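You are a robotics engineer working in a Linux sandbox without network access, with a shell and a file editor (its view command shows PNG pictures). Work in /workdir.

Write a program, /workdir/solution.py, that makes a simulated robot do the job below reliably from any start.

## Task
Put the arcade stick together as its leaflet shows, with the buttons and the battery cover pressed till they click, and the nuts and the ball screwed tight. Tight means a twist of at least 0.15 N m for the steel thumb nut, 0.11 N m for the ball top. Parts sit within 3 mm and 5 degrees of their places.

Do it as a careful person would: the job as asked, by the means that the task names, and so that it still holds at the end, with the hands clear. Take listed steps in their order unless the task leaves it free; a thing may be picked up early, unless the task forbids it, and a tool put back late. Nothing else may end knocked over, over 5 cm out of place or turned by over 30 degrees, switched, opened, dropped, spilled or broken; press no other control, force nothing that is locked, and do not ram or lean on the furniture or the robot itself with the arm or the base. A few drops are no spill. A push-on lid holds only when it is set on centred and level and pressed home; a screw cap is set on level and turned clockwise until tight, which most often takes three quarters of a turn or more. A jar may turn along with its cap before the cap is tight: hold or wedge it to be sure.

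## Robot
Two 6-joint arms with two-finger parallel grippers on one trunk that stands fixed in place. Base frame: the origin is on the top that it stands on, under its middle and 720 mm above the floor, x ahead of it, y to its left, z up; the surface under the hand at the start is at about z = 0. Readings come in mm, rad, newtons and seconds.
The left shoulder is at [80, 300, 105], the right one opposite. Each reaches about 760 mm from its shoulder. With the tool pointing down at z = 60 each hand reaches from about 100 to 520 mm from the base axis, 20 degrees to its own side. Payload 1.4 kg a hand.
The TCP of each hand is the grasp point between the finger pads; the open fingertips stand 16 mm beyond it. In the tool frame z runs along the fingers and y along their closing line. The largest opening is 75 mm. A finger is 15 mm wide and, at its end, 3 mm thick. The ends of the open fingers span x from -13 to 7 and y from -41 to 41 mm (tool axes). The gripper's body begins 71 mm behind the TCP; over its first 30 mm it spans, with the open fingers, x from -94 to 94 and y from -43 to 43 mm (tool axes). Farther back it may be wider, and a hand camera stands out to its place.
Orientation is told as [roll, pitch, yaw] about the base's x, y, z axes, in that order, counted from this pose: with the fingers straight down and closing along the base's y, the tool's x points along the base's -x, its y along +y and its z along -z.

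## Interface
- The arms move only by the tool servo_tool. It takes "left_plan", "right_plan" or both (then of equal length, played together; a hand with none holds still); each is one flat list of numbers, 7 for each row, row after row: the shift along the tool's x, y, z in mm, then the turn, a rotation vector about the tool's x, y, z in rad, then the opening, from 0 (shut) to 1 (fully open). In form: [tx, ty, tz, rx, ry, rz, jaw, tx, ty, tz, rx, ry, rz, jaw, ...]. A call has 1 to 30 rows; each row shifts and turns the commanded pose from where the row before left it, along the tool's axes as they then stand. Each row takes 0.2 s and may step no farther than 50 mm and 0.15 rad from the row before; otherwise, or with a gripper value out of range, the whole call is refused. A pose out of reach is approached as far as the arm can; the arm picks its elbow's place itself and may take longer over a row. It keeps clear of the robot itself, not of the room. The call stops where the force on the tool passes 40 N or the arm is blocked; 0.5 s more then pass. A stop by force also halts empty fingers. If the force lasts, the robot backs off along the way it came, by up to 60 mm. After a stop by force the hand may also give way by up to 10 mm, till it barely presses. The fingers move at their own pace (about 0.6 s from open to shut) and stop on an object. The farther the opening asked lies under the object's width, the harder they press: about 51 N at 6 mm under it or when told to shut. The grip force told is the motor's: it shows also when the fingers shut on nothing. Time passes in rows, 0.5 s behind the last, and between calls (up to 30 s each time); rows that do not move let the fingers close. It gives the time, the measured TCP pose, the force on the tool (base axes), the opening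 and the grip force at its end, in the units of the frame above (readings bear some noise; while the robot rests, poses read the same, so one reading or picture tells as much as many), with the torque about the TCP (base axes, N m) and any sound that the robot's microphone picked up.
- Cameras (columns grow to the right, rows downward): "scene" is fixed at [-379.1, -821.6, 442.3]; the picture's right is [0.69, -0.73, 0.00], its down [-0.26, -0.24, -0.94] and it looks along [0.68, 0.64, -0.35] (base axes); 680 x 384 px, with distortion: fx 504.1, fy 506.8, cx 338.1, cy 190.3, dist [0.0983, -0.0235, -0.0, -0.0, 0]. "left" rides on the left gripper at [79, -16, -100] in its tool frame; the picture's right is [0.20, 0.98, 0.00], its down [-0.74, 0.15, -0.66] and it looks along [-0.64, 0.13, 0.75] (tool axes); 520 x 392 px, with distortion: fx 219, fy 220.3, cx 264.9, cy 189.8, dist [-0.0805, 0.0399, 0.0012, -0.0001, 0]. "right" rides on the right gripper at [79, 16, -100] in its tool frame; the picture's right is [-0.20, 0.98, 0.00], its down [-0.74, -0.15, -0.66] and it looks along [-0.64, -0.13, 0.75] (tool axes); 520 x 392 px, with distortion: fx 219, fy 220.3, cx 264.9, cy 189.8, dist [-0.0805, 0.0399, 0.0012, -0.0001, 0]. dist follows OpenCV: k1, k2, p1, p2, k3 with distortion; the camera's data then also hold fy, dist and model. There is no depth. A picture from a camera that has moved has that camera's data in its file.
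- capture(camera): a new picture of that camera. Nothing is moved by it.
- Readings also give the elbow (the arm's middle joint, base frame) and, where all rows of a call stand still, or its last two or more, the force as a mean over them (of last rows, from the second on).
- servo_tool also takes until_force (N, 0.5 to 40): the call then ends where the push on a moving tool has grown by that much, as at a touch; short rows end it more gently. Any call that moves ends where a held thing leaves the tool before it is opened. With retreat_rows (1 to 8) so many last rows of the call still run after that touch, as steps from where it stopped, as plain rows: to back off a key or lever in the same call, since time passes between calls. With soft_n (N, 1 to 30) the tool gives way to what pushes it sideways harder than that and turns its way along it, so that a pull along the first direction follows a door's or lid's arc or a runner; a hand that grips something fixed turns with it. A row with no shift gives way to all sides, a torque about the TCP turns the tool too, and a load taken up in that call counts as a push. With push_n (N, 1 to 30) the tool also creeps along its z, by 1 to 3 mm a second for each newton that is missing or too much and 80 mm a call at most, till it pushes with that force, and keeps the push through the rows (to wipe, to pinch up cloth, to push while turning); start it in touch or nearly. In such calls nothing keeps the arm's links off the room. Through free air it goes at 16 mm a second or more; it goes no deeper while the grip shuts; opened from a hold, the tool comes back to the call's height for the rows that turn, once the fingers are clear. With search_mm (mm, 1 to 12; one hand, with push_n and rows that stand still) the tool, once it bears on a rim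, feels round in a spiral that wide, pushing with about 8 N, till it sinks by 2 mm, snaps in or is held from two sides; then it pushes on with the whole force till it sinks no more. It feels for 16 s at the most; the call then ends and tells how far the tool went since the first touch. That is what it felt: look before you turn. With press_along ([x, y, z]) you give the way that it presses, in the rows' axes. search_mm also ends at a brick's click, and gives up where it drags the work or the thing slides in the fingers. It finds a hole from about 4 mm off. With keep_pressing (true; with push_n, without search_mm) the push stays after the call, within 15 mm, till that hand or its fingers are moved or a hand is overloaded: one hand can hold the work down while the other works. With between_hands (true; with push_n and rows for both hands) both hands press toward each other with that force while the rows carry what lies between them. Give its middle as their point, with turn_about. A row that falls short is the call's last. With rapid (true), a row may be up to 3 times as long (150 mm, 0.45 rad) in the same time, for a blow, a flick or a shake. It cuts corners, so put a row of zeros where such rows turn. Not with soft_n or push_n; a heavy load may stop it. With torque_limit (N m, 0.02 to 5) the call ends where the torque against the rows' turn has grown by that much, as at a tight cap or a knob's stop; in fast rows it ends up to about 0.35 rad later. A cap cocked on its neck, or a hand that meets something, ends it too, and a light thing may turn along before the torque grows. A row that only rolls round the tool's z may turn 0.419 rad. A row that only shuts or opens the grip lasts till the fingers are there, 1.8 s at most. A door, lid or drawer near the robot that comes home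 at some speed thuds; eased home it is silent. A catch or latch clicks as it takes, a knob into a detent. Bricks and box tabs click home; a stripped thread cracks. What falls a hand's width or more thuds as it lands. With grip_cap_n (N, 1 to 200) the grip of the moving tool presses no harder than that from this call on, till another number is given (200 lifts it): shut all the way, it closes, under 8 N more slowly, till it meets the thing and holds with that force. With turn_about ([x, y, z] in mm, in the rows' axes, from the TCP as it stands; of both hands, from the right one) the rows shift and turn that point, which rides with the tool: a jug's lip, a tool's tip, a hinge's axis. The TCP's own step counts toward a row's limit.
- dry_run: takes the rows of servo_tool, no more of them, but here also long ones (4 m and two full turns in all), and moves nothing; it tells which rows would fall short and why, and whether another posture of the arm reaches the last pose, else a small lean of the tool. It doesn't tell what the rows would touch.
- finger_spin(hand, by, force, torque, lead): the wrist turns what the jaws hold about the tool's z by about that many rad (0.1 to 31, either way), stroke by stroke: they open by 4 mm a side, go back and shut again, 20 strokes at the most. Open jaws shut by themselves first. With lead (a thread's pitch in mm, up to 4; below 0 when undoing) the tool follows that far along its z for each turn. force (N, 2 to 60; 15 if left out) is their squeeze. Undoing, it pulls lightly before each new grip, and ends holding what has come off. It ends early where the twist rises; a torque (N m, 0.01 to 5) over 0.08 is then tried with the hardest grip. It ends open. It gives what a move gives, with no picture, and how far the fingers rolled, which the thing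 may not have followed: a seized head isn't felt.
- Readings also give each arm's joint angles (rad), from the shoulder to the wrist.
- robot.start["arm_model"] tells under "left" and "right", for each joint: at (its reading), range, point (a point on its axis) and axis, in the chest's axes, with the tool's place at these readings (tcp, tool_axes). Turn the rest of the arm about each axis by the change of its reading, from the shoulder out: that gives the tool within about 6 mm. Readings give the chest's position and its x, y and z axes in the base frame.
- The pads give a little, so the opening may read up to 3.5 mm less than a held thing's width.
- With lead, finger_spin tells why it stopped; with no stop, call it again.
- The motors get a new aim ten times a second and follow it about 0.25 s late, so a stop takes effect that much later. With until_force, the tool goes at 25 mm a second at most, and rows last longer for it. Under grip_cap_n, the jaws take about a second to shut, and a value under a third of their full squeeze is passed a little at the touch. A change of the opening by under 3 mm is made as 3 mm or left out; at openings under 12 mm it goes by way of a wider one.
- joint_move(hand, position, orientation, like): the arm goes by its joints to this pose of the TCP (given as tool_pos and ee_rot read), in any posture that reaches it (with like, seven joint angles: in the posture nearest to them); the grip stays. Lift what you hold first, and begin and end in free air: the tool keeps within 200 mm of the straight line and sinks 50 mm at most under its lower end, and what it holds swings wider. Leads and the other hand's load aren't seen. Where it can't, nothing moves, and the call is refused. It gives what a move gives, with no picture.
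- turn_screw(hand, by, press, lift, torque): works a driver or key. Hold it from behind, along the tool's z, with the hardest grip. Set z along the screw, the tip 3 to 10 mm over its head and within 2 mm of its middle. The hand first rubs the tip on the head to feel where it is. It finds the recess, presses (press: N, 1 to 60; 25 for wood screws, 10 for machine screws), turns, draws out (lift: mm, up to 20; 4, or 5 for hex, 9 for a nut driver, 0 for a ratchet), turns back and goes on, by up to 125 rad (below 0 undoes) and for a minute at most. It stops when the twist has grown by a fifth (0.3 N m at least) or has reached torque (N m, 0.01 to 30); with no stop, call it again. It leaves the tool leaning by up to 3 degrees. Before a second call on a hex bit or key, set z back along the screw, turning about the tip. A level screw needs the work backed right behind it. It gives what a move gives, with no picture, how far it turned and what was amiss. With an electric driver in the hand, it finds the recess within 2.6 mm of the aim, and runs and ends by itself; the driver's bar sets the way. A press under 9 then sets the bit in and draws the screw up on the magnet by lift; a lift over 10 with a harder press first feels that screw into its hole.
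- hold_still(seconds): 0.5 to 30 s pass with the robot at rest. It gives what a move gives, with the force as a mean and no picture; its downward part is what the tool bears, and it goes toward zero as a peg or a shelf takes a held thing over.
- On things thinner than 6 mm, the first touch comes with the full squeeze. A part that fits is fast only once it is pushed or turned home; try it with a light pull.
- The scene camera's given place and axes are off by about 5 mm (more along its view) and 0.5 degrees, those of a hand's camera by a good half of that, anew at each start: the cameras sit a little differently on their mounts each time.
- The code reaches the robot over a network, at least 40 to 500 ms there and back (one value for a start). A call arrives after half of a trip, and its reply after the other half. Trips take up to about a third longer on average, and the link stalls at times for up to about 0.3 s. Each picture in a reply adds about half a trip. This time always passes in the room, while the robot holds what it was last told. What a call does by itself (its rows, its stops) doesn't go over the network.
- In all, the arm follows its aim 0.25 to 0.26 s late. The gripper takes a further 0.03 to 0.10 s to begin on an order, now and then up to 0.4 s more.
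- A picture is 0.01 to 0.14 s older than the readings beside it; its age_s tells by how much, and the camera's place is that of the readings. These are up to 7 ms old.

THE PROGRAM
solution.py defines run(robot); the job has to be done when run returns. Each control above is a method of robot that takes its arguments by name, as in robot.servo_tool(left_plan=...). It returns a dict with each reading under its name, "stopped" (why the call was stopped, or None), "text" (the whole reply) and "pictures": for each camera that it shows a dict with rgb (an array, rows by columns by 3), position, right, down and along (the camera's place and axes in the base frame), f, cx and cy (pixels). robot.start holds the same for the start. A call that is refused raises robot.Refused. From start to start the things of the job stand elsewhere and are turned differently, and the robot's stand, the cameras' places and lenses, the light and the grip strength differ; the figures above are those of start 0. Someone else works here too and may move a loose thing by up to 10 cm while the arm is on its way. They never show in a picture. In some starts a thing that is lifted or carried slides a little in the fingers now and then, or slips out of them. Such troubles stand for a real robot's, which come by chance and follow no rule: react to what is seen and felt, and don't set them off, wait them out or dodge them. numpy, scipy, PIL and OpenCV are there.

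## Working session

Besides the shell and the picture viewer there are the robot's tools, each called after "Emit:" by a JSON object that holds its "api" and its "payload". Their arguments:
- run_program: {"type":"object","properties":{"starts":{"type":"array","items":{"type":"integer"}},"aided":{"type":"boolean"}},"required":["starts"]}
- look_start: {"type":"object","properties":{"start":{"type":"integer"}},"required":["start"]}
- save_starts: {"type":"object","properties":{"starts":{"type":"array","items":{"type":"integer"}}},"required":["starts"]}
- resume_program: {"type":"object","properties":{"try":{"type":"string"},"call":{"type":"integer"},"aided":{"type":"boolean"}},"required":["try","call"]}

Start 0 reads:
clock: 0.0
left_tool_pos: [396.2, 295.2, 115.7]
left_ee_rot: [-0.009, 0.016, 0.005]
left_contact_force: [-0.3, -0.5, -0.7]
left_wrist_torque: [0.02, 0.03, 0.01]
left_width: 75.0
left_grasp_force: 0.1
left_joint angles: [0.009, 0.438, 0.0, 1.328, 1.391, 1.562, 0.014]
left_elbow: [192.0, 299.1, 344.1]
right_tool_pos: [189.1, -629.6, 118.0]
right_ee_rot: [-0.011, 0.0, -0.005]
right_contact_force: [-0.2, -0.4, -0.4]
right_wrist_torque: [-0.02, 0.0, -0.02]
right_width: 75.0
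right_grasp_force: 0.0
right_joint angles: [-1.084, 0.38, 0.0, 1.398, 1.353, 1.576, -1.08]
right_elbow: [114.9, -405.0, 350.0]
chest position: [-0.2, 0.0, 105.1]
chest axes: [[1.0, 0.0, 0.0], [0.0, 1.0, 0.0], [0.0, 0.0, 1.0]]
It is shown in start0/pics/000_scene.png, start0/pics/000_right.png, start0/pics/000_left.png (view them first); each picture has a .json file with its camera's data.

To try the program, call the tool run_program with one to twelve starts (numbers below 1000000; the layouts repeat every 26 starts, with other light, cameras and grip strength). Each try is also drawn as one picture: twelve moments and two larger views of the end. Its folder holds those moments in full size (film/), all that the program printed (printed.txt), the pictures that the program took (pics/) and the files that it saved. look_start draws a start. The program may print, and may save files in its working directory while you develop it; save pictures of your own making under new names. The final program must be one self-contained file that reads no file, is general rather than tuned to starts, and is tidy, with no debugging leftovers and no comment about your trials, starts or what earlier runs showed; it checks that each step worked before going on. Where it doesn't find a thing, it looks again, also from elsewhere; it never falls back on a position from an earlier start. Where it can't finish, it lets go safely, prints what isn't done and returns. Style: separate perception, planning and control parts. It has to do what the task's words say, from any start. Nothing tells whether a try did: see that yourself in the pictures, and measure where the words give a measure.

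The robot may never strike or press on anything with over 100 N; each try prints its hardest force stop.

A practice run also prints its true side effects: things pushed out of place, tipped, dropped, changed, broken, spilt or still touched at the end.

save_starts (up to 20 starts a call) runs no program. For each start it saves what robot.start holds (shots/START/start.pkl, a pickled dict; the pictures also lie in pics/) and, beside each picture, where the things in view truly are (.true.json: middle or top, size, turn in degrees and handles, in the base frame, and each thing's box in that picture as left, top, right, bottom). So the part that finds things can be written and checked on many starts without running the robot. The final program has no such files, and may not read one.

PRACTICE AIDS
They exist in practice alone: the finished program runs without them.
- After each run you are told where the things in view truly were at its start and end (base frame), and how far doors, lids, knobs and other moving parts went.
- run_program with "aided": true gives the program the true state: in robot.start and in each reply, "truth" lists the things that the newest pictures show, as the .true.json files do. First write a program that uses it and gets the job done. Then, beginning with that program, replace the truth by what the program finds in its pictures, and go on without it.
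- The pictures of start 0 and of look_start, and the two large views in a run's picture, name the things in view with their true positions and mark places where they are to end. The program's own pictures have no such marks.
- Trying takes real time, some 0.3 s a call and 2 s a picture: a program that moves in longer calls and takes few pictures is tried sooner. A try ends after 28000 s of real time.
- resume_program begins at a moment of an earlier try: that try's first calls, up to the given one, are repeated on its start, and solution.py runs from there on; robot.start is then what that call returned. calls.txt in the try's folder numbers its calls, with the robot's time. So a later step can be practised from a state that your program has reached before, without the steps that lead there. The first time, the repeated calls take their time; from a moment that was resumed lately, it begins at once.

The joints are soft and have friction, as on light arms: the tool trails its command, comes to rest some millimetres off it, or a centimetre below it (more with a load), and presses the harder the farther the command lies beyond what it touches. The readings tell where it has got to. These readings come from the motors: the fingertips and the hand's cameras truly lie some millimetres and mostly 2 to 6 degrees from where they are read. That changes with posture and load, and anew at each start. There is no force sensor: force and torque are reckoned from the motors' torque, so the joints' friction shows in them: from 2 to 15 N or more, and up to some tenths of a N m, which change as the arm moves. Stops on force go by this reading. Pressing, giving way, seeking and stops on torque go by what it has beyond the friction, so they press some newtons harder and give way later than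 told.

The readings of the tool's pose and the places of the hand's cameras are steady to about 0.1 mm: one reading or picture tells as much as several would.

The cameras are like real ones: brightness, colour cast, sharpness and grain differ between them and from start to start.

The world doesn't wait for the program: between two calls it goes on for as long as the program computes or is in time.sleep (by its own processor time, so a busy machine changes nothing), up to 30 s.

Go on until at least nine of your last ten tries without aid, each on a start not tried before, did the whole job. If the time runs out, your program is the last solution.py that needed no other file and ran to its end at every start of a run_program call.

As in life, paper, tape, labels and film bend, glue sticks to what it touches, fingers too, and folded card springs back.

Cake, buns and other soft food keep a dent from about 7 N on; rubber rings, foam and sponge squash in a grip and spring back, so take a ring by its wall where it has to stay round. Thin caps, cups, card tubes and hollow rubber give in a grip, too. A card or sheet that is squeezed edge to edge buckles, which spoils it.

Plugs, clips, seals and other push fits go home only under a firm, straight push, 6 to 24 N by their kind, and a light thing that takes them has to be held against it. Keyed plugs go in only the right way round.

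```bash
cd /workdir; ls -laR . | head -100; nproc; free -g; python3 -c "import sys; print(sys.version)"; pip list 2>/dev/null
```

```text
.:
total 16
drwxr-xr-x  4 agent agent 4096 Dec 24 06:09 .
drwxr-xr-x 22 root  root  4096 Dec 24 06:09 ..
drwxr-xr-x  2 agent agent 4096 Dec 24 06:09 pics
drwxr-xr-x  3 agent agent 4096 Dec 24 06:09 start0

./pics:
total 8
drwxr-xr-x 2 agent agent 4096 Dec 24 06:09 .
drwxr-xr-x 4 agent agent 4096 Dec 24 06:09 ..

./start0:
total 12
drwxr-xr-x 3 agent agent 4096 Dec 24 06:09 .
drwxr-xr-x 4 agent agent 4096 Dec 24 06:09 ..
drwxr-xr-x 2 agent agent 4096 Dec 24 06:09 pics

./start0/pics:
total 956
drwxr-xr-x 2 agent agent   4096 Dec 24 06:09 .
drwxr-xr-x 3 agent agent   4096 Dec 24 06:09 ..
-rw-r--r-- 1 agent agent    272 Jan  1  1970 000_left.json
-rw-r--r-- 1 agent agent 229356 Jan  1  1970 000_left.png
-rw-r--r-- 1 agent agent    275 Jan  1  1970 000_right.json
-rw-r--r-- 1 agent agent 303508 Jan  1  1970 000_right.png
-rw-r--r-- 1 agent agent    270 Jan  1  1970 000_scene.json
-rw-r--r-- 1 agent agent 418454 Jan  1  1970 000_scene.png
2
               total        used        free      shared  buff/cache   available
Mem:               3           0           3           0           0           3
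Swap:              0           0           0
3.13.15 (main, Aug  5 2026, 12:25:43) [GCC 15.3.0]
```

View /workdir/start0/pics/000_scene.png

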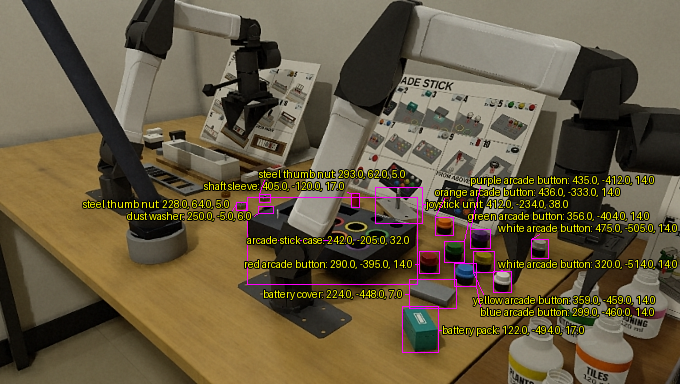

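View /workdir/start0/pics/000_right.png

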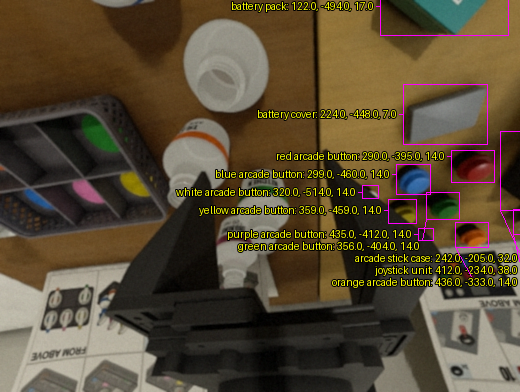

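View /workdir/start0/pics/000_left.png

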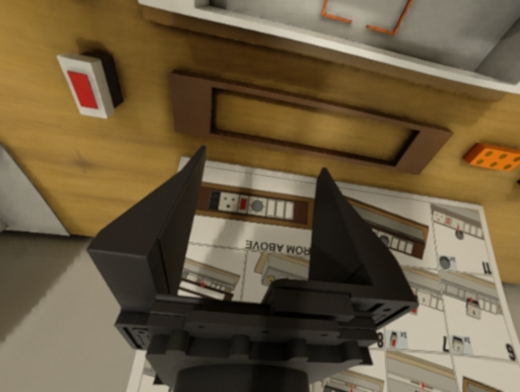

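Emit:
{"api": "save_starts", "payload": {"starts": [0,1,2,3,4,5,6,7,8,9,10,11,12,13,14,15,16,17,18,19]}}

```text
shots/0: start.pkl, pics/000_scene.true.json, pics/000_right.true.json, pics/000_left.true.json
shots/1: start.pkl, pics/000_scene.true.json, pics/000_right.true.json, pics/000_left.true.json
shots/2: start.pkl, pics/000_scene.true.json, pics/000_right.true.json, pics/000_left.true.json
shots/3: start.pkl, pics/000_scene.true.json, pics/000_right.true.json, pics/000_left.true.json
shots/4: start.pkl, pics/000_scene.true.json, pics/000_right.true.json, pics/000_left.true.json
shots/5: start.pkl, pics/000_scene.true.json, pics/000_right.true.json, pics/000_left.true.json
shots/6: start.pkl, pics/000_scene.true.json, pics/000_right.true.json, pics/000_left.true.json
shots/7: start.pkl, pics/000_scene.true.json, pics/000_right.true.json, pics/000_left.true.json
shots/8: start.pkl, pics/000_scene.true.json, pics/000_right.true.json, pics/000_left.true.json
shots/9: start.pkl, pics/000_scene.true.json, pics/000_right.true.json, pics/000_left.true.json
shots/10: start.pkl, pics/000_scene.true.json, pics/000_right.true.json, pics/000_left.true.json
shots/11: start.pkl, pics/000_scene.true.json, pics/000_right.true.json, pics/000_left.true.json
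shots/12: start.pkl, pics/000_scene.true.json, pics/000_right.true.json, pics/000_left.true.json
shots/13: start.pkl, pics/000_scene.true.json, pics/000_right.true.json, pics/000_left.true.json
shots/14: start.pkl, pics/000_scene.true.json, pics/000_right.true.json, pics/000_left.true.json
shots/15: start.pkl, pics/000_scene.true.json, pics/000_right.true.json, pics/000_left.true.json
shots/16: start.pkl, pics/000_scene.true.json, pics/000_right.true.json, pics/000_left.true.json
shots/17: start.pkl, pics/000_scene.true.json, pics/000_right.true.json, pics/000_left.true.json
shots/18: start.pkl, pics/000_scene.true.json, pics/000_right.true.json, pics/000_left.true.json
shots/19: start.pkl, pics/000_scene.true.json, pics/000_right.true.json, pics/000_left.true.json
```

```bash
cd /workdir; cat start0/pics/*.json; python3 -c "
import numpy, scipy, PIL, cv2
print(numpy.__version__, scipy.__version__, PIL.__version__, cv2.__version__)
import pkgutil
print([m.name for m in pkgutil.iter_modules() if 'site-packages' in str(m.module_finder)])
"; which gcc g++ cc
```

```text
{"position": [318.9, 279.3, 217.4], "right": [-0.2092, 0.9779, -0.0062], "down": [0.7475, 0.164, 0.6437], "along": [0.6305, 0.13, -0.7652], "f": 219.0, "cx": 264.9, "cy": 189.8, "fy": 220.3, "dist": [-0.0805, 0.0399, 0.0012, -0.0001, 0], "model": "radial", "age_s": 0.039}{"position": [110.8, -611.6, 217.2], "right": [0.2067, 0.9784, -0.0108], "down": [0.7382, -0.1486, 0.658], "along": [0.6422, -0.144, -0.7529], "f": 219.0, "cx": 264.9, "cy": 189.8, "fy": 220.3, "dist": [-0.0805, 0.0399, 0.0012, -0.0001, 0], "model": "radial", "age_s": 0.029}{"position": [-379.1, -821.6, 442.3], "right": [0.6857, -0.7279, 0.0], "down": [-0.2579, -0.243, -0.9351], "along": [0.6806, 0.6412, -0.3544], "f": 504.1, "cx": 338.1,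 "cy": 190.3, "fy": 506.8, "dist": [0.0983, -0.0235, -0.0, -0.0, 0], "model": "radial", "age_s": 0.034}2.3.5 1.16.1 12.3.0 4.12.0
['OpenGL', 'PIL', 'absl', 'etils', 'fsspec', 'glfw', 'importlib_resources', 'mujoco', 'numpy', 'scipy', 'typing_extensions', 'zipp']which: no gcc in (/usr/local/sbin:/usr/local/bin:/usr/sbin:/usr/bin:/sbin:/bin)
which: no g++ in (/usr/local/sbin:/usr/local/bin:/usr/sbin:/usr/bin:/sbin:/bin)
which: no cc in (/usr/local/sbin:/usr/local/bin:/usr/sbin:/usr/bin:/sbin:/bin)
```

Emit:
{"api": "save_starts", "payload": {"starts": [20,21,22,23,24,25]}}

```text
shots/20: start.pkl, pics/000_scene.true.json, pics/000_right.true.json, pics/000_left.true.json
shots/21: start.pkl, pics/000_scene.true.json, pics/000_right.true.json, pics/000_left.true.json
shots/22: start.pkl, pics/000_scene.true.json, pics/000_right.true.json, pics/000_left.true.json
shots/23: start.pkl, pics/000_scene.true.json, pics/000_right.true.json, pics/000_left.true.json
shots/24: start.pkl, pics/000_scene.true.json, pics/000_right.true.json, pics/000_left.true.json
shots/25: start.pkl, pics/000_scene.true.json, pics/000_right.true.json, pics/000_left.true.json
```

```bash
cd /workdir; ls shots/0 shots/0/pics; cat shots/0/pics/000_scene.true.json; echo; python3 -c "
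import pickle
d=pickle.load(open('shots/0/start.pkl','rb'))
for k,v in d.items():
    if k=='pictures':
        for c,p in v.items():
            print(c,{a:(b.shape if hasattr(b,'shape') else b) for a,b in p.items()})
    else: print(k,':',v)
"
```

```text
shots/0:
pics
start.pkl

shots/0/pics:
000_left.json
000_left.png
000_left.true.json
000_right.json
000_right.png
000_right.true.json
000_scene.json
000_scene.png
000_scene.true.json
{"time_s": 0.0, "things": [{"name": "arcade stick case", "centre": [242.0, -205.0, 32.0], "size": [270.0, 176.0, 64.0], "yaw": -84.0, "tilt": 0, "foot_top_z": [0.0, 65.0], "box": [247, 197, 417, 284]}, {"name": "joystick unit", "centre": [412.0, -234.0, 38.0], "size": [52.0, 116.0, 76.0], "yaw": -28.0, "tilt": 0, "foot_top_z": [0.0, 76.0], "box": [375, 187, 422, 223]}, {"name": "shaft sleeve", "centre": [405.0, -120.0, 17.0], "size": [18.0, 18.0, 33.0], "yaw": -68.0, "tilt": 0, "foot_top_z": [0.0, 33.0], "box": [351, 193, 359, 207]}, {"name": "dust washer", "centre": [250.0, -5.0, 6.0], "size": [42.0, 40.0, 11.0], "yaw": -71.0, "tilt": 0, "foot_top_z": [0.0, 11.0], "box": [258, 206, 273, 213]}, {"name": "battery pack", "centre": [122.0, -494.0, 17.0], "size": [54.0, 30.0, 33.0], "yaw": -125.0, "tilt": 0, "foot_top_z": [0.0, 33.0], "box": [402, 306, 438, 352]}, {"name": "battery cover", "centre": [224.0, -448.0, 7.0], "size": [62.0, 38.0, 14.0], "yaw": -80.0, "tilt": 0, "foot_top_z": [0.0, 14.0], "box": [409, 279, 456, 308]}, {"name": "white arcade button", "centre": [320.0, -514.0, 14.0], "size": [28.0, 28.0, 28.0], "yaw": -89.0, "tilt": 0, "foot_top_z": [0.0, 29.0], "box": [493, 271, 511, 292]}, {"name": "white arcade button", "centre": [475.0, -505.0, 14.0], "size": [28.0, 28.0, 28.0], "yaw": -83.0, "tilt": 0, "foot_top_z": [0.0, 29.0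], "box": [531, 239, 548, 258]}, {"name": "red arcade button", "centre": [290.0, -395.0, 14.0], "size": [34.0, 34.0, 28.0], "yaw": -93.0, "tilt": 0, "foot_top_z": [0.0, 29.0], "box": [419, 251, 439, 273]}, {"name": "yellow arcade button", "centre": [359.0, -459.0, 14.0], "size": [34.0, 34.0, 28.0], "yaw": -94.0, "tilt": 0, "foot_top_z": [0.0, 29.0], "box": [473, 251, 494, 272]}, {"name": "green arcade button", "centre": [356.0, -404.0, 14.0], "size": [34.0, 34.0, 28.0], "yaw": -78.0, "tilt": 0, "foot_top_z": [0.0, 29.0], "box": [444, 241, 464, 262]}, {"name": "blue arcade button", "centre": [299.0, -460.0, 14.0], "size": [34.0, 34.0, 28.0], "yaw": -95.0, "tilt": 0, "foot_top_z": [0.0, 29.0], "box": [454, 263, 476, 286]}, {"name": "orange arcade button", "centre": [436.0, -333.0, 14.0], "size": [34.0, 34.0, 28.0], "yaw": -101.0, "tilt": 0, "foot_top_z": [0.0, 29.0], "box": [435, 217, 453, 235]}, {"name": "purple arcade button", "centre": [435.0, -412.0, 14.0], "size": [34.0, 34.0, 28.0], "yaw": -69.0, "tilt": 0, "foot_top_z": [0.0, 29.0], "box": [470, 229, 490, 248]}, {"name": "steel thumb nut", "centre": [293.0, 62.0, 5.0], "size": [23.0, 23.0, 9.0], "yaw": -61.0, "tilt": 0, "foot_top_z": [0.0, 9.0], "box": [259, 194, 270, 202]}, {"name": "steel thumb nut", "centre": [228.0, 64.0, 5.0], "size": [23.0, 23.0, 9.0], "yaw": -93.0, "tilt": 0, "foot_top_z": [0.0, 9.0], "box": [236, 202, 246, 210]}]}
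stopped : None
text : clock: 0.0
left_tool_pos: [396.2, 295.2, 115.7]
left_ee_rot: [-0.009, 0.016, 0.005]
left_contact_force: [-0.3, -0.5, -0.7]
left_wrist_torque: [0.02, 0.03, 0.01]
left_width: 75.0
left_grasp_force: 0.1
left_joint angles: [0.009, 0.438, 0.0, 1.328, 1.391, 1.562, 0.014]
left_elbow: [192.0, 299.1, 344.1]
right_tool_pos: [189.1, -629.6, 118.0]
right_ee_rot: [-0.011, 0.0, -0.005]
right_contact_force: [-0.2, -0.4, -0.4]
right_wrist_torque: [-0.02, 0.0, -0.02]
right_width: 75.0
right_grasp_force: 0.0
right_joint angles: [-1.084, 0.38, 0.0, 1.398, 1.353, 1.576, -1.08]
right_elbow: [114.9, -405.0, 350.0]
chest position: [-0.2, 0.0, 105.1]
chest axes: [[1.0, 0.0, 0.0], [0.0, 1.0, 0.0], [0.0, 0.0, 1.0]]
clock : 0.0
left_tool_pos : [396.2, 295.2, 115.7]
left_ee_rot : [-0.009, 0.016, 0.005]
left_contact_force : [-0.3, -0.5, -0.7]
left_wrist_torque : [0.02, 0.03, 0.01]
left_width : 75.0
left_grasp_force : 0.1
left_joint angles : [0.009, 0.438, 0.0, 1.328, 1.391, 1.562, 0.014]
left_elbow : [192.0, 299.1, 344.1]
right_tool_pos : [189.1, -629.6, 118.0]
right_ee_rot : [-0.011, 0.0, -0.005]
right_contact_force : [-0.2, -0.4, -0.4]
right_wrist_torque : [-0.02, 0.0, -0.02]
right_width : 75.0
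right_grasp_force : 0.0
right_joint angles : [-1.084, 0.38, 0.0, 1.398, 1.353, 1.576, -1.08]
right_elbow : [114.9, -405.0, 350.0]
chest position : [-0.2, 0.0, 105.1]
chest axes : [[1.0, 0.0, 0.0], [0.0, 1.0, 0.0], [0.0, 0.0, 1.0]]
scene {'position': (3,), 'right': (3,), 'down': (3,), 'along': (3,), 'f': 504.1, 'cx': 338.1, 'cy': 190.3, 'fy': 506.8, 'dist': (5,), 'model': 'radial', 'age_s': 0.034, 'rgb': (384, 680, 3)}
right {'position': (3,), 'right': (3,), 'down': (3,), 'along': (3,), 'f': 219.0, 'cx': 264.9, 'cy': 189.8, 'fy': 220.3, 'dist': (5,), 'model': 'radial', 'age_s': 0.029, 'rgb': (392, 520, 3)}
left {'position': (3,), 'right': (3,), 'down': (3,), 'along': (3,), 'f': 219.0, 'cx': 264.9, 'cy': 189.8, 'fy': 220.3, 'dist': (5,), 'model': 'radial', 'age_s': 0.039, 'rgb': (392, 520, 3)}
arm_model : {'left': {'at': [0.00803, 0.4379, 0.0, 1.32872, 1.39085, 1.56155, 0.01326], 'range': [[-2.58309, 3.01942], [-1.53589, 2.05949], [0.0, 0.0], [0.03491, 3.05433], [-1.53589, 1.53589], [0.03491, 3.10669], [-2.05949, 2.05949]], 'point': [[60.0, 300.0, -40.9], [80.0, 299.8, 0.0], [80.0, 299.8, 0.0], [191.9, 298.9, 239.1], [443.9, 296.9, 250.3], [482.2, 296.6, 175.7], [442.2, 296.6, 141.0]], 'axis': [[0.0, 0.0, -1.0], [0.008, 1.0, 0.0], [0.0, 0.0, 0.0], [0.008, 1.0, 0.0], [0.008, 1.0, 0.0], [0.9998, -0.008, -0.0158], [0.0158, 0.0092, 0.9998]], 'slides': [False, False, False, False, False, False, False], 'tcp': [396.1, 295.2, 10.8], 'tool_axes': [[-0.9999, -0.0053, 0.0159], [-0.0054, 0.9999, -0.0091], [-0.0158, -0.0092, -0.9998]]}, 'right': {'at': [-1.08455, 0.38135, 0.0, 1.39801, 1.35333, 1.57638, -1.07984], 'range': [[-2.58309, 3.01942], [-1.53589, 2.05949], [0.0, 0.0], [0.03491, 3.05433], [-1.53589, 1.53589], [0.03491, 3.10669], [-2.05949, 2.05949]], 'point': [[60.0, -300.0, -40.9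], [69.4, -317.7, 0.0], [69.4, -317.7, 0.0], [115.3, -404.5, 245.1], [233.1, -627.4, 253.1], [251.8, -663.0, 179.4], [233.3, -628.4, 143.8]], 'axis': [[0.0, 0.0, 1.0], [0.8841, 0.4672, 0.0], [0.0, 0.0, 0.0], [0.8841, 0.4672, 0.0], [0.8841, 0.4672, 0.0], [-0.4672, 0.8841, -0.009], [-0.0008, -0.0106, -0.9999]], 'slides': [False, False, False, False, False, False, False], 'tcp': [189.2, -629.6, 12.8], 'tool_axes': [[-1.0, 0.0048, 0.0007], [0.0048, 0.9999, -0.0106], [-0.0008, -0.0106, -0.9999]]}}
```

```bash
cd /workdir; mkdir -p tmp; python3 -c "
import pickle,cv2,numpy as np,json
ims=[]
for s in range(26):
    d=pickle.load(open(f'shots/{s}/start.pkl','rb'))
    im=d['pictures']['scene']['rgb'][:,:,::-1].copy()
    cv2.putText(im,str(s),(5,25),0,0.8,(0,0,255),2)
    print(s,im.shape,d['left_tool_pos'],d['right_tool_pos'],d['pictures']['scene']['position'],d['chest position'])
    ims.append(im)
for k in range(0,26,6):
    g=ims[k:k+6]
    while len(g)<6: g.append(np.zeros_like(ims[0]))
    cv2.imwrite(f'tmp/scene_{k}.png',np.vstack([np.hstack(g[i:i+2]) for i in (0,2,4)]))
"
python3 -c "
import json
for s in range(26):
    T={}
    for c in ('scene','left','right'):
        for t in json.load(open(f'/workdir/shots/{s}/pics/000_{c}.true.json'))['things']:
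            T[(t['name'],tuple(t['centre']))]=t
    print(s,len(T),'; '.join(f\"{t['name'].replace(' arcade button','')}({t['centre'][0]:.0f},{t['centre'][1]:.0f},{t['yaw']:.0f})\" for t in T.values()))
"
```

```text
0 (384, 680, 3) [396.2, 295.2, 115.7] [189.1, -629.6, 118.0] [-379.1 -821.6  442.3] [-0.2, 0.0, 105.1]
1 (384, 680, 3) [398.0, 295.8, 126.2] [188.1, -628.7, 119.0] [ -20.3   28.6 1098.9] [0.1, 0.1, 105.0]
2 (384, 680, 3) [397.6, 294.8, 115.6] [190.9, -628.0, 117.2] [127.9 742.5 320.3] [0.1, -0.1, 105.1]
3 (384, 680, 3) [397.8, 294.8, 119.6] [161.7, -541.0, 123.2] [-434.5 -794.2  420.4] [0.0, -0.1, 105.2]
4 (384, 680, 3) [397.6, 294.6, 116.7] [190.8, -630.7, 117.9] [ -31.1  132.4 1077.2] [0.0, 0.1, 105.0]
5 (384, 680, 3) [396.4, 295.5, 122.7] [190.1, -629.9, 117.2] [ -653.9 -1136.9   437.2] [0.1, 0.0, 104.9]
6 (384, 680, 3) [397.2, 294.7, 115.2] [398.8, -294.8, 120.3] [  86.8 -999.2  315.3] [-0.1, -0.0, 105.2]
7 (384, 680, 3) [391.4, 294.5, 115.0] [189.7, -627.4, 118.9] [  90.1  -63.9 1096.2] [0.0, -0.0, 105.0]
8 (384, 680, 3) [398.1, 294.6, 115.5] [189.0, -630.6, 117.4] [-272.8  544.6  507.8] [-0.2, 0.0, 104.9]
9 (384, 680, 3) [391.8, 294.9, 116.2] [190.8, -629.4, 116.6] [-318.1  504.4  539.1] [0.4, -0.3, 104.9]
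10 (384, 680, 3) [398.7, 294.3, 119.8] [161.9, -541.6, 123.9] [  68.6  -53.9 1079.8] [0.1, -0.1, 105.0]
11 (384, 680, 3) [399.7, 295.2, 111.2] [161.3, -539.6, 121.1] [-601.1  691.2  562.8] [0.1, -0.0, 105.2]
12 (384, 680, 3) [398.1, 294.7, 120.5] [160.4, -541.0, 124.5] [-167.9  595.4  542.7] [-0.1, -0.1, 105.1]
13 (384, 680, 3) [397.0, 294.7, 115.3] [398.1, -294.7, 120.8] [ -359.8 -1070.5   631.1] [-0.0, 0.1, 105.2]
14 (384, 680, 3) [398.2, 294.8, 115.6] [188.4, -629.6, 118.0] [-356.6 -877.   464.5] [0.1, -0.1, 105.0]
15 (384, 680, 3) [399.0, 294.7, 115.3] [189.2, -630.1, 117.1] [-626.5  666.   647.6] [0.2, 0.0, 105.1]
16 (384, 680, 3) [399.0, 294.9, 119.5] [189.7, -629.9, 117.9] [-228.7  581.7  495.5] [-0.1, -0.1, 105.0]
17 (384, 680, 3) [398.1, 294.5, 115.7] [190.6, -630.0, 117.2] [-347.   580.6  511.8] [-0.1, -0.0, 105.1]
18 (384, 680, 3) [397.6, 294.3, 122.3] [188.0, -628.3, 109.8] [-364.3  595.8  381. ] [-0.1, 0.0, 105.0]
19 (384, 680, 3) [396.5, 295.3, 116.0] [190.8, -628.4, 117.6] [-586.8  818.9  567.5] [0.0, -0.1, 105.1]
20 (384, 680, 3) [396.7, 294.7, 125.1] [396.7, -294.6, 129.3] [ -152.6 -1253.2   633.1] [0.2, 0.1, 104.9]
21 (384, 680, 3) [396.8, 294.2, 115.8] [189.8, -628.6, 117.8] [-449.5  473.   451.2] [0.1, -0.0, 104.9]
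22 (384, 680, 3) [396.6, 295.0, 115.0] [188.6, -628.7, 117.5] [-289.6  561.2  459.2] [0.1, 0.1, 105.1]
23 (384, 680, 3) [398.1, 294.8, 117.9] [396.4, -294.7, 123.3] [-359.5  538.   377.5] [-0.2, -0.0, 104.9]
24 (384, 680, 3) [395.5, 294.5, 121.8] [397.4, -295.6, 121.8] [ -376.5 -1085.8   614.6] [-0.1, -0.2, 104.9]
25 (384, 680, 3) [398.5, 294.8, 115.9] [188.3, -628.3, 117.5] [-359.3  476.6  567.1] [-0.1, -0.1, 104.8]
0 16 arcade stick case(242,-205,-84); joystick unit(412,-234,-28); shaft sleeve(405,-120,-68); dust washer(250,-5,-71); battery pack(122,-494,-125); battery cover(224,-448,-80); white(320,-514,-89); white(475,-505,-83); red(290,-395,-93); yellow(359,-459,-94); green(356,-404,-78); blue(299,-460,-95); orange(436,-333,-101); purple(435,-412,-69); steel thumb nut(293,62,-61); steel thumb nut(228,64,-93)
1 16 arcade stick case(298,-205,-92); joystick unit(438,-155,0); shaft sleeve(325,-33,-103); dust washer(144,-14,-67); battery pack(116,-416,-75); battery cover(164,-283,-82); white(197,-517,-61); white(337,-528,-105); red(285,-394,-76); yellow(337,-447,-88); green(352,-382,-90); blue(222,-437,-116); orange(430,-356,-60); purple(389,-436,-93); steel thumb nut(303,33,-127); steel thumb nut(425,43,-82)
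2 16 arcade stick case(292,-161,-97); joystick unit(475,-178,-7); shaft sleeve(466,-29,-113); dust washer(263,84,-95); battery pack(254,-441,-112); white(366,-478,-90); white(475,-480,-87); red(264,-355,-112); yellow(393,-408,-68); green(374,-343,-74); blue(318,-416,-82); orange(467,-292,-121); purple(454,-390,-95); steel thumb nut(355,103,-93); steel thumb nut(424,61,-65); ball top(499,28,-87)
3 16 arcade stick case(272,-206,-99); joystick unit(440,-150,1); shaft sleeve(224,-13,-78); dust washer(107,-83,-61); battery pack(132,-405,-74); battery cover(213,-453,-104); white(288,-505,-122); white(443,-414,-52); red(288,-392,-95); yellow(360,-451,-94); green(359,-388,-89); blue(297,-447,-105); orange(427,-332,-104); purple(450,-476,-81); steel thumb nut(231,62,-112); steel thumb nut(289,62,-74)
4 16 arcade stick case(251,-213,-94); joystick unit(415,-250,26); shaft sleeve(359,-40,-61); dust washer(117,-25,-73); battery pack(115,-424,-125); battery cover(187,-420,-101); white(261,-518,-78); white(341,-531,-78); red(287,-393,-89); yellow(357,-461,-105); green(359,-398,-96); blue(290,-465,-72); orange(432,-378,-99); purple(432,-482,-71); steel thumb nut(294,16,-86); steel thumb nut(428,-83,-66)
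5 16 arcade stick case(240,-211,-87); joystick unit(408,-177,-1); dust washer(150,-12,-74); battery pack(119,-457,-69); battery cover(221,-454,-98); white(278,-508,-74); white(371,-534,-92); red(399,-334,-122); yellow(336,-468,-89); green(340,-402,-85); blue(283,-422,-93); orange(430,-401,-109); purple(457,-488,-127); steel thumb nut(238,43,-73); ball top(434,-22,-89); yellow mister bottle(142,-642,-99)
6 16 arcade stick case(239,-211,-91); joystick unit(412,-201,-7); shaft sleeve(404,-86,-97); battery pack(137,-497,-68); battery cover(196,-407,-100); white(250,-515,-104); white(421,-479,-101); red(292,-394,-95); yellow(357,-460,-83); green(447,-319,-96); blue(358,-388,-111); orange(424,-372,-83); purple(474,-458,-101); steel thumb nut(267,84,-112); steel thumb nut(415,55,-72); ball top(393,-32,-86)
7 16 arcade stick case(296,-213,-95); joystick unit(467,-208,20); shaft sleeve(421,0,-91); dust washer(217,-23,-94); battery pack(197,-503,-63); battery cover(264,-426,-91); white(499,-491,-79); white(360,-533,-99); red(317,-388,-90); yellow(400,-463,-87); green(449,-329,-68); blue(322,-443,-73); orange(437,-395,-81); purple(379,-411,-81); steel thumb nut(288,60,-89); steel thumb nut(478,6,-65)
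8 16 arcade stick case(345,-192,-89); joystick unit(482,-175,-3); shaft sleeve(401,-1,-101); dust washer(217,3,-58); battery pack(165,-391,-124); battery cover(241,-442,-115); white(367,-525,-117); white(295,-517,-65); red(328,-394,-81); yellow(408,-448,-88); green(388,-366,-99); blue(313,-455,-74); orange(488,-350,-59); purple(504,-471,-108); steel thumb nut(357,51,-101); steel thumb nut(467,40,-101)
9 16 arcade stick case(258,-207,-95); joystick unit(406,-216,6); shaft sleeve(323,-4,-53); dust washer(234,26,-74); battery pack(181,-513,-91); battery cover(225,-423,-83); white(292,-527,-105); white(461,-524,-65); red(297,-400,-87); yellow(357,-463,-99); green(421,-337,-83); blue(293,-458,-113); orange(355,-392,-87); purple(466,-453,-106); steel thumb nut(389,-32,-120); steel thumb nut(432,46,-112)
10 16 arcade stick case(336,-203,-91); joystick unit(472,-136,3); shaft sleeve(333,-11,-64); dust washer(196,-34,-60); battery pack(243,-500,-100); battery cover(179,-365,-74); white(331,-518,-94); white(535,-456,-72); red(342,-378,-80); yellow(394,-464,-88); green(409,-391,-97); blue(309,-452,-85); orange(499,-297,-87); purple(495,-388,-97); steel thumb nut(408,-11,-101); steel thumb nut(362,31,-78)
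11 16 arcade stick case(317,-202,-99); joystick unit(472,-154,1); shaft sleeve(315,-18,-93); dust washer(396,26,-68); battery pack(210,-448,-81); battery cover(264,-402,-90); white(473,-513,-66); red(324,-395,-95); yellow(277,-498,-69); green(474,-293,-94); blue(389,-406,-81); orange(450,-382,-88); purple(473,-458,-98); steel thumb nut(325,72,-123); steel thumb nut(490,-57,-116); ball top(460,16,-109)
12 16 arcade stick case(275,-202,-95); joystick unit(418,-188,-2); shaft sleeve(421,-104,-81); dust washer(234,-14,-105); battery pack(125,-371,-103); battery cover(207,-424,-82); white(367,-405,-100); white(358,-536,-95); red(269,-392,-70); yellow(350,-463,-87); green(438,-306,-102); blue(264,-492,-99); orange(449,-387,-85); purple(496,-460,-70); steel thumb nut(289,31,-100); steel thumb nut(354,6,-119)
13 16 arcade stick case(335,-155,-90); joystick unit(486,-133,3); shaft sleeve(496,-13,-75); dust washer(195,40,-115); battery pack(248,-454,-109); battery cover(182,-280,-116); white(274,-352,-103); white(303,-429,-80); red(332,-341,-68); yellow(410,-405,-95); green(490,-231,-70); blue(399,-345,-71); orange(475,-327,-88); purple(485,-404,-99); steel thumb nut(390,101,-109); ball top(480,43,-91)
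14 16 arcade stick case(297,-214,-88); joystick unit(433,-137,2); shaft sleeve(264,-7,-85); dust washer(157,-72,-95); battery pack(172,-520,-84); battery cover(132,-384,-63); white(403,-465,-109); white(382,-522,-94); red(289,-403,-98); yellow(337,-462,-92); green(349,-403,-95); blue(246,-461,-65); orange(416,-401,-86); purple(489,-456,-92); steel thumb nut(164,0,-104); steel thumb nut(308,83,-74)
15 16 arcade stick case(252,-203,-98); joystick unit(417,-277,6); shaft sleeve(202,-15,-100); dust washer(260,1,-99); battery pack(138,-481,-115); battery cover(226,-399,-101); white(320,-528,-91); red(292,-394,-113); yellow(361,-465,-94); green(355,-390,-101); blue(244,-477,-67); orange(429,-382,-88); purple(466,-471,-78); steel thumb nut(276,71,-93); steel thumb nut(225,71,-79); ball top(430,-56,-77)
16 16 arcade stick case(305,-206,-85); joystick unit(492,-185,-1); shaft sleeve(319,-4,-101); dust washer(212,-14,-102); battery pack(147,-399,-71); battery cover(263,-411,-69); white(474,-509,-94); white(367,-526,-72); red(331,-393,-82); yellow(389,-457,-86); green(401,-390,-108); blue(308,-485,-85); orange(456,-282,-81); purple(477,-427,-54); steel thumb nut(282,42,-67); steel thumb nut(468,-91,-113)
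17 16 arcade stick case(261,-202,-94); joystick unit(434,-184,3); shaft sleeve(204,-22,-62); dust washer(111,-40,-93); battery cover(200,-413,-111); white(307,-517,-116); white(406,-534,-104); red(282,-392,-119); yellow(342,-450,-92); green(359,-381,-76); blue(228,-495,-110); orange(416,-376,-85); purple(401,-456,-86); steel thumb nut(399,-87,-69); steel thumb nut(275,91,-89); ball top(412,8,-70)
18 16 arcade stick case(269,-215,-93); joystick unit(423,-147,0); shaft sleeve(223,-39,-111); dust washer(111,-31,-53); battery pack(126,-398,-58); battery cover(216,-426,-109); white(301,-515,-83); white(400,-489,-118); red(281,-395,-74); yellow(344,-458,-83); green(439,-273,-120); blue(279,-465,-86); orange(391,-394,-113); purple(483,-467,-111); steel thumb nut(271,-10,-84); steel thumb nut(334,45,-93)
19 16 arcade stick case(263,-205,-88); joystick unit(409,-262,0); shaft sleeve(393,-91,-122); dust washer(141,-18,-73); battery pack(122,-472,-124); battery cover(216,-413,-118); white(216,-491,-59); white(361,-507,-88); red(286,-390,-55); yellow(351,-442,-89); green(352,-378,-87); blue(297,-459,-77); orange(437,-361,-98); purple(458,-468,-106); steel thumb nut(211,37,-102); ball top(410,-13,-61)
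20 16 arcade stick case(243,-205,-92); joystick unit(389,-185,-10); shaft sleeve(311,-10,-79); battery pack(133,-448,-78); battery cover(215,-429,-90); white(298,-517,-70); white(399,-525,-73); red(293,-393,-103); yellow(409,-333,-56); green(357,-401,-99); blue(344,-461,-68); orange(428,-399,-94); purple(413,-455,-90); steel thumb nut(413,-11,-122); ball top(413,-75,-117); cover plate(408,350,-90)
21 16 arcade stick case(252,-199,-86); joystick unit(430,-118,2); shaft sleeve(255,-27,-111); dust washer(175,-11,-74); battery pack(96,-468,-63); battery cover(224,-397,-99); white(281,-472,-89); white(344,-535,-92); red(283,-391,-90); yellow(344,-461,-98); green(415,-323,-58); blue(352,-389,-91); orange(408,-392,-94); purple(452,-490,-77); steel thumb nut(240,63,-85); steel thumb nut(319,86,-64)
22 16 arcade stick case(248,-209,-90); joystick unit(424,-159,-15); shaft sleeve(225,-11,-83); dust washer(271,31,-91); battery pack(197,-502,-106); battery cover(189,-409,-105); white(398,-469,-99); white(375,-517,-80); red(275,-386,-86); yellow(339,-441,-92); green(418,-322,-111); blue(261,-488,-83); orange(425,-397,-101); purple(338,-387,-78); steel thumb nut(186,41,-62); steel thumb nut(333,21,-55)
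23 16 arcade stick case(248,-191,-92); joystick unit(392,-172,2); shaft sleeve(272,-13,-91); dust washer(223,-15,-90); battery cover(219,-456,-90); white(342,-520,-75); red(405,-306,-112); yellow(355,-449,-87); blue(328,-386,-103); orange(392,-368,-88); purple(447,-394,-83); steel thumb nut(215,38,-102); steel thumb nut(308,30,-83); ball top(401,-28,-109); cover plate(408,350,-90); switchboard base(303,350,-90)
24 16 arcade stick case(336,-145,-93); joystick unit(481,-113,0); shaft sleeve(494,6,-106); dust washer(198,10,-64); battery pack(191,-464,-101); battery cover(274,-386,-86); white(278,-479,-79); white(330,-490,-91); red(343,-335,-95); yellow(402,-397,-82); green(473,-232,-120); blue(329,-406,-91); orange(482,-323,-64); purple(500,-407,-94); steel thumb nut(221,107,-68); ball top(449,67,-60)
25 16 arcade stick case(267,-204,-93); joystick unit(428,-206,1); shaft sleeve(273,-14,-89); dust washer(211,2,-104); battery pack(227,-509,-80); battery cover(219,-393,-77); white(294,-521,-81); white(346,-530,-89); red(291,-389,-100); yellow(334,-463,-90); green(356,-390,-91); blue(280,-452,-87); orange(444,-376,-82); purple(430,-433,-89); steel thumb nut(255,71,-128); steel thumb nut(448,43,-63)
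```

View /workdir/tmp/scene_0.png

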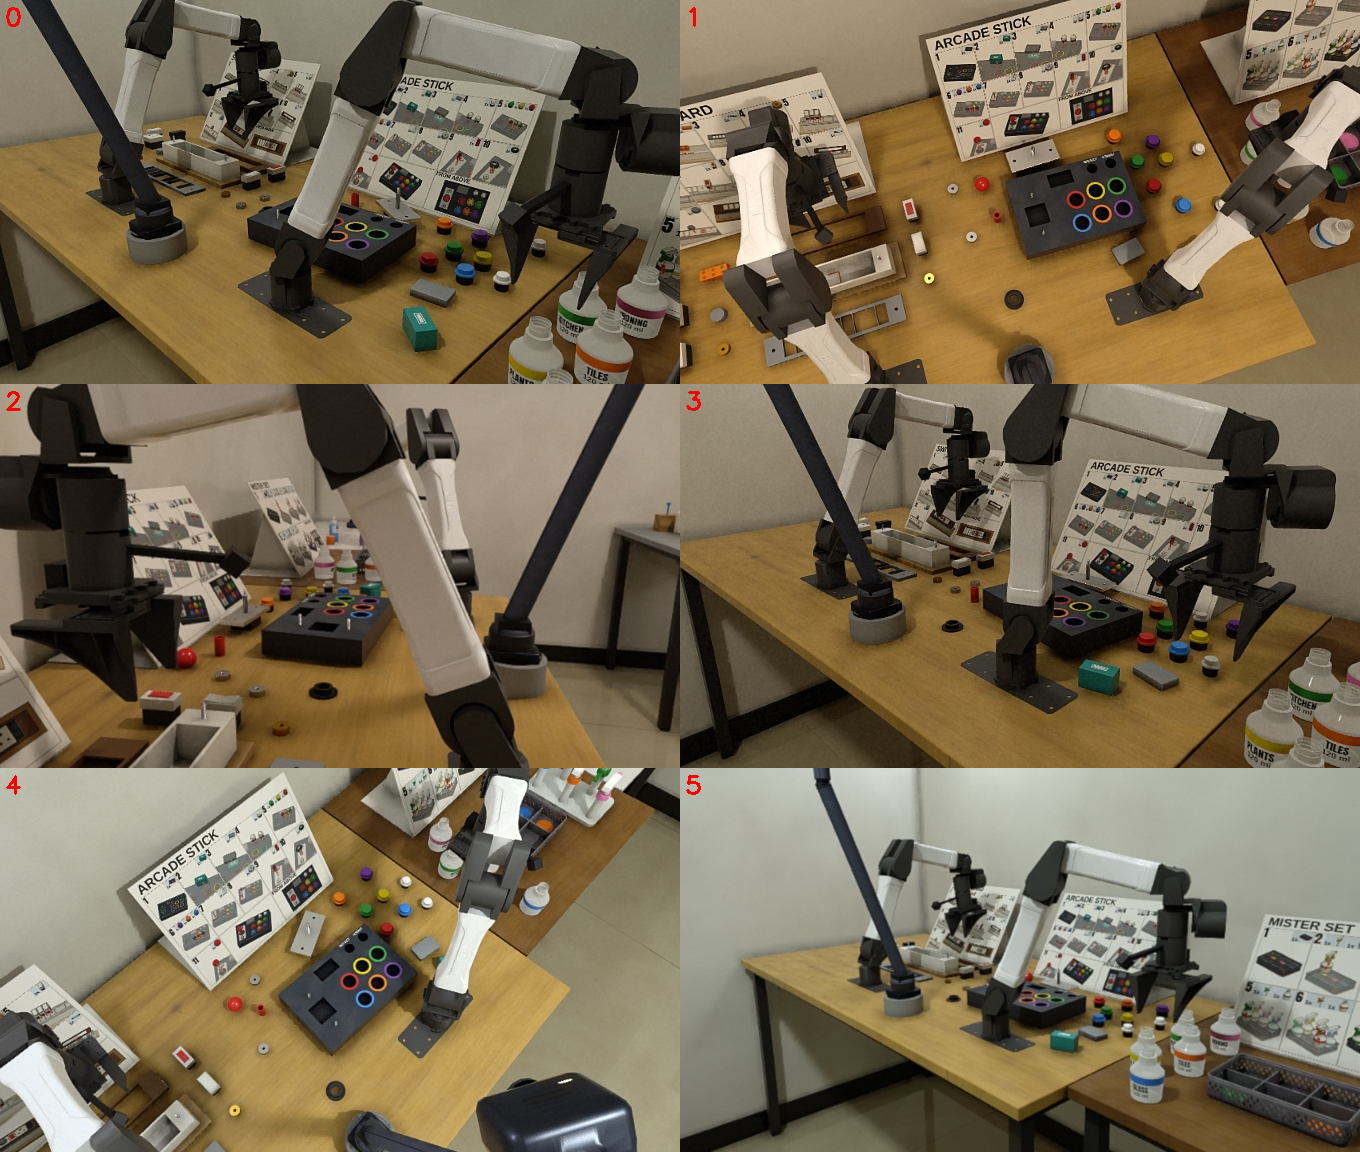

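View /workdir/tmp/scene_6.png

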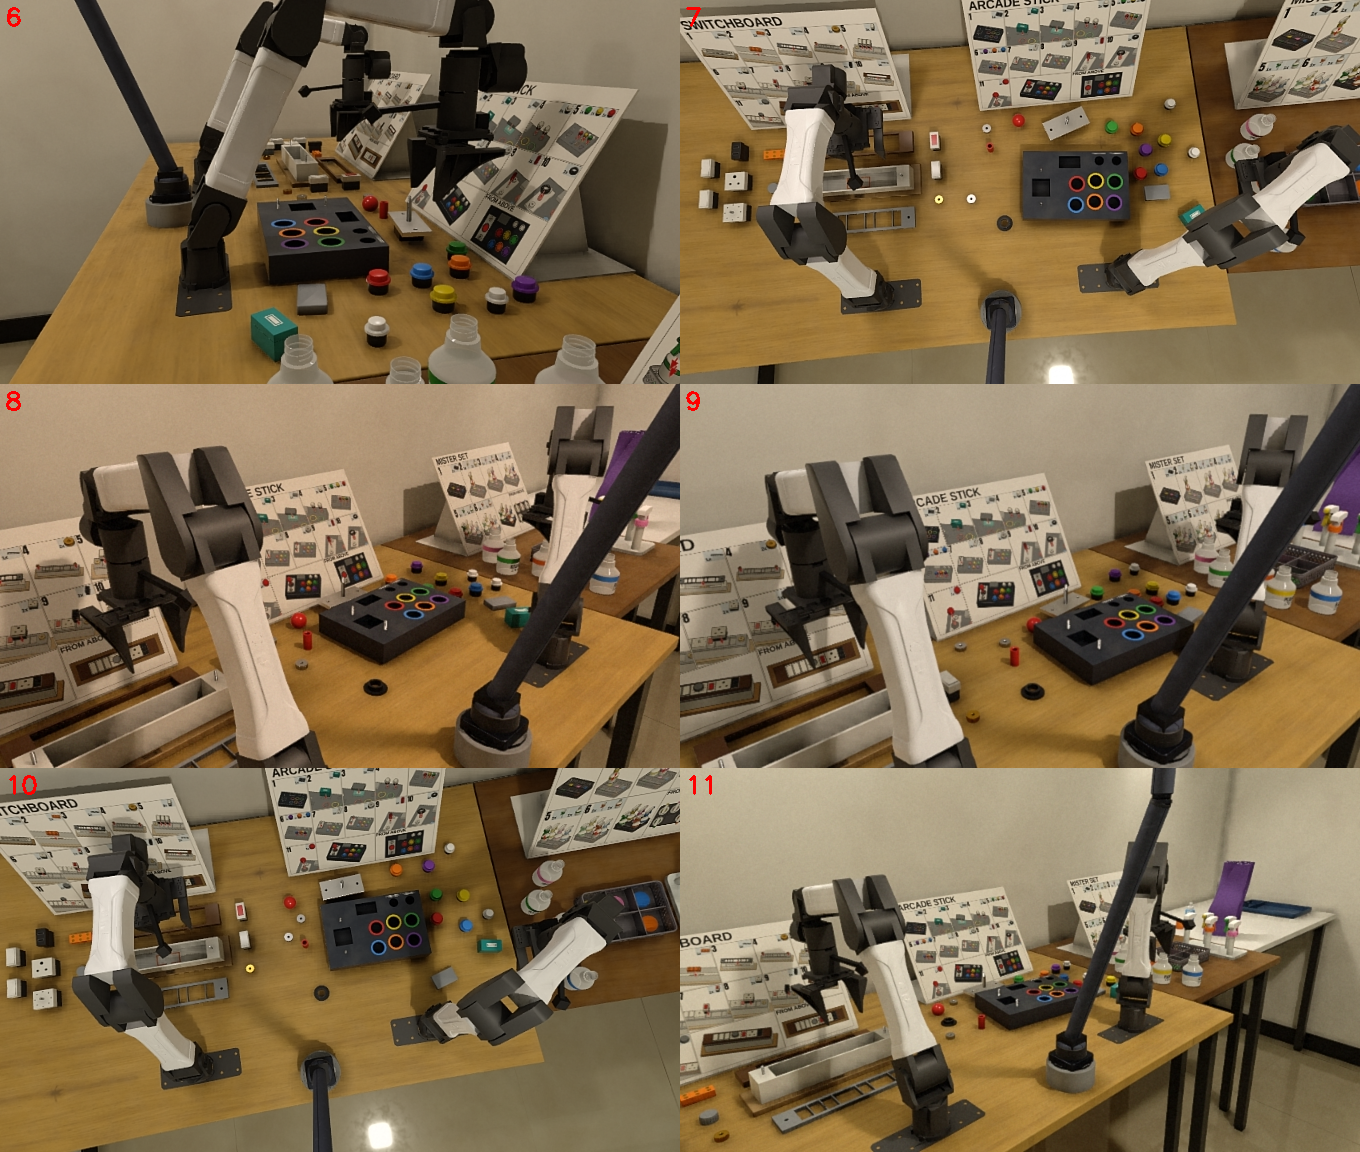

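Emit:
{"api": "look_start", "payload": {"start": 7}}

```text
clock: 0.0
left_tool_pos: [391.4, 294.5, 115.0]
left_ee_rot: [-0.012, 0.035, 0.002]
left_contact_force: [0.3, -0.1, 0.9]
left_wrist_torque: [0.0, 0.0, 0.0]
left_width: 74.9
left_grasp_force: 0.0
left_joint angles: [0.009, 0.436, 0.0, 1.339, 1.401, 1.557, 0.01]
left_elbow: [192.1, 299.1, 344.1]
right_tool_pos: [189.7, -627.4, 118.9]
right_ee_rot: [-0.002, -0.005, -0.005]
right_contact_force: [0.0, 0.7, -0.1]
right_wrist_torque: [0.03, 0.03, 0.0]
right_width: 74.9
right_grasp_force: 0.1
right_joint angles: [-1.084, 0.379, 0.0, 1.396, 1.363, 1.567, -1.079]
right_elbow: [115.1, -404.2, 349.8]
chest position: [0.0, -0.0, 105.0]
chest axes: [[1.0, 0.0, 0.0], [0.0, 1.0, 0.0], [0.0, 0.0, 1.0]]
pictures: runs/003_start7/pics/000_scene.png, runs/003_start7/pics/000_right.png, runs/003_start7/pics/000_left.png
```

View /workdir/runs/003_start7/pics/000_scene.png

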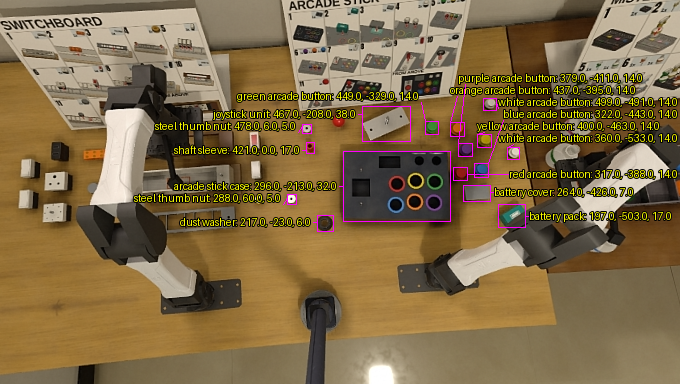

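```bash
cd /workdir; ls -R runs | head; python3 -c "
import pickle,cv2,numpy as np,json
d=pickle.load(open('shots/7/start.pkl','rb'))
im=d['pictures']['scene']['rgb'][:,:,::-1]
cv2.imwrite('tmp/a.png',cv2.resize(im[0:260,270:550],None,fx=4.5,fy=4.5,interpolation=cv2.INTER_CUBIC))
"
```

```text
runs:
003_start7

runs/003_start7:
pics

runs/003_start7/pics:
000_left.json
000_left.png
000_right.json
```

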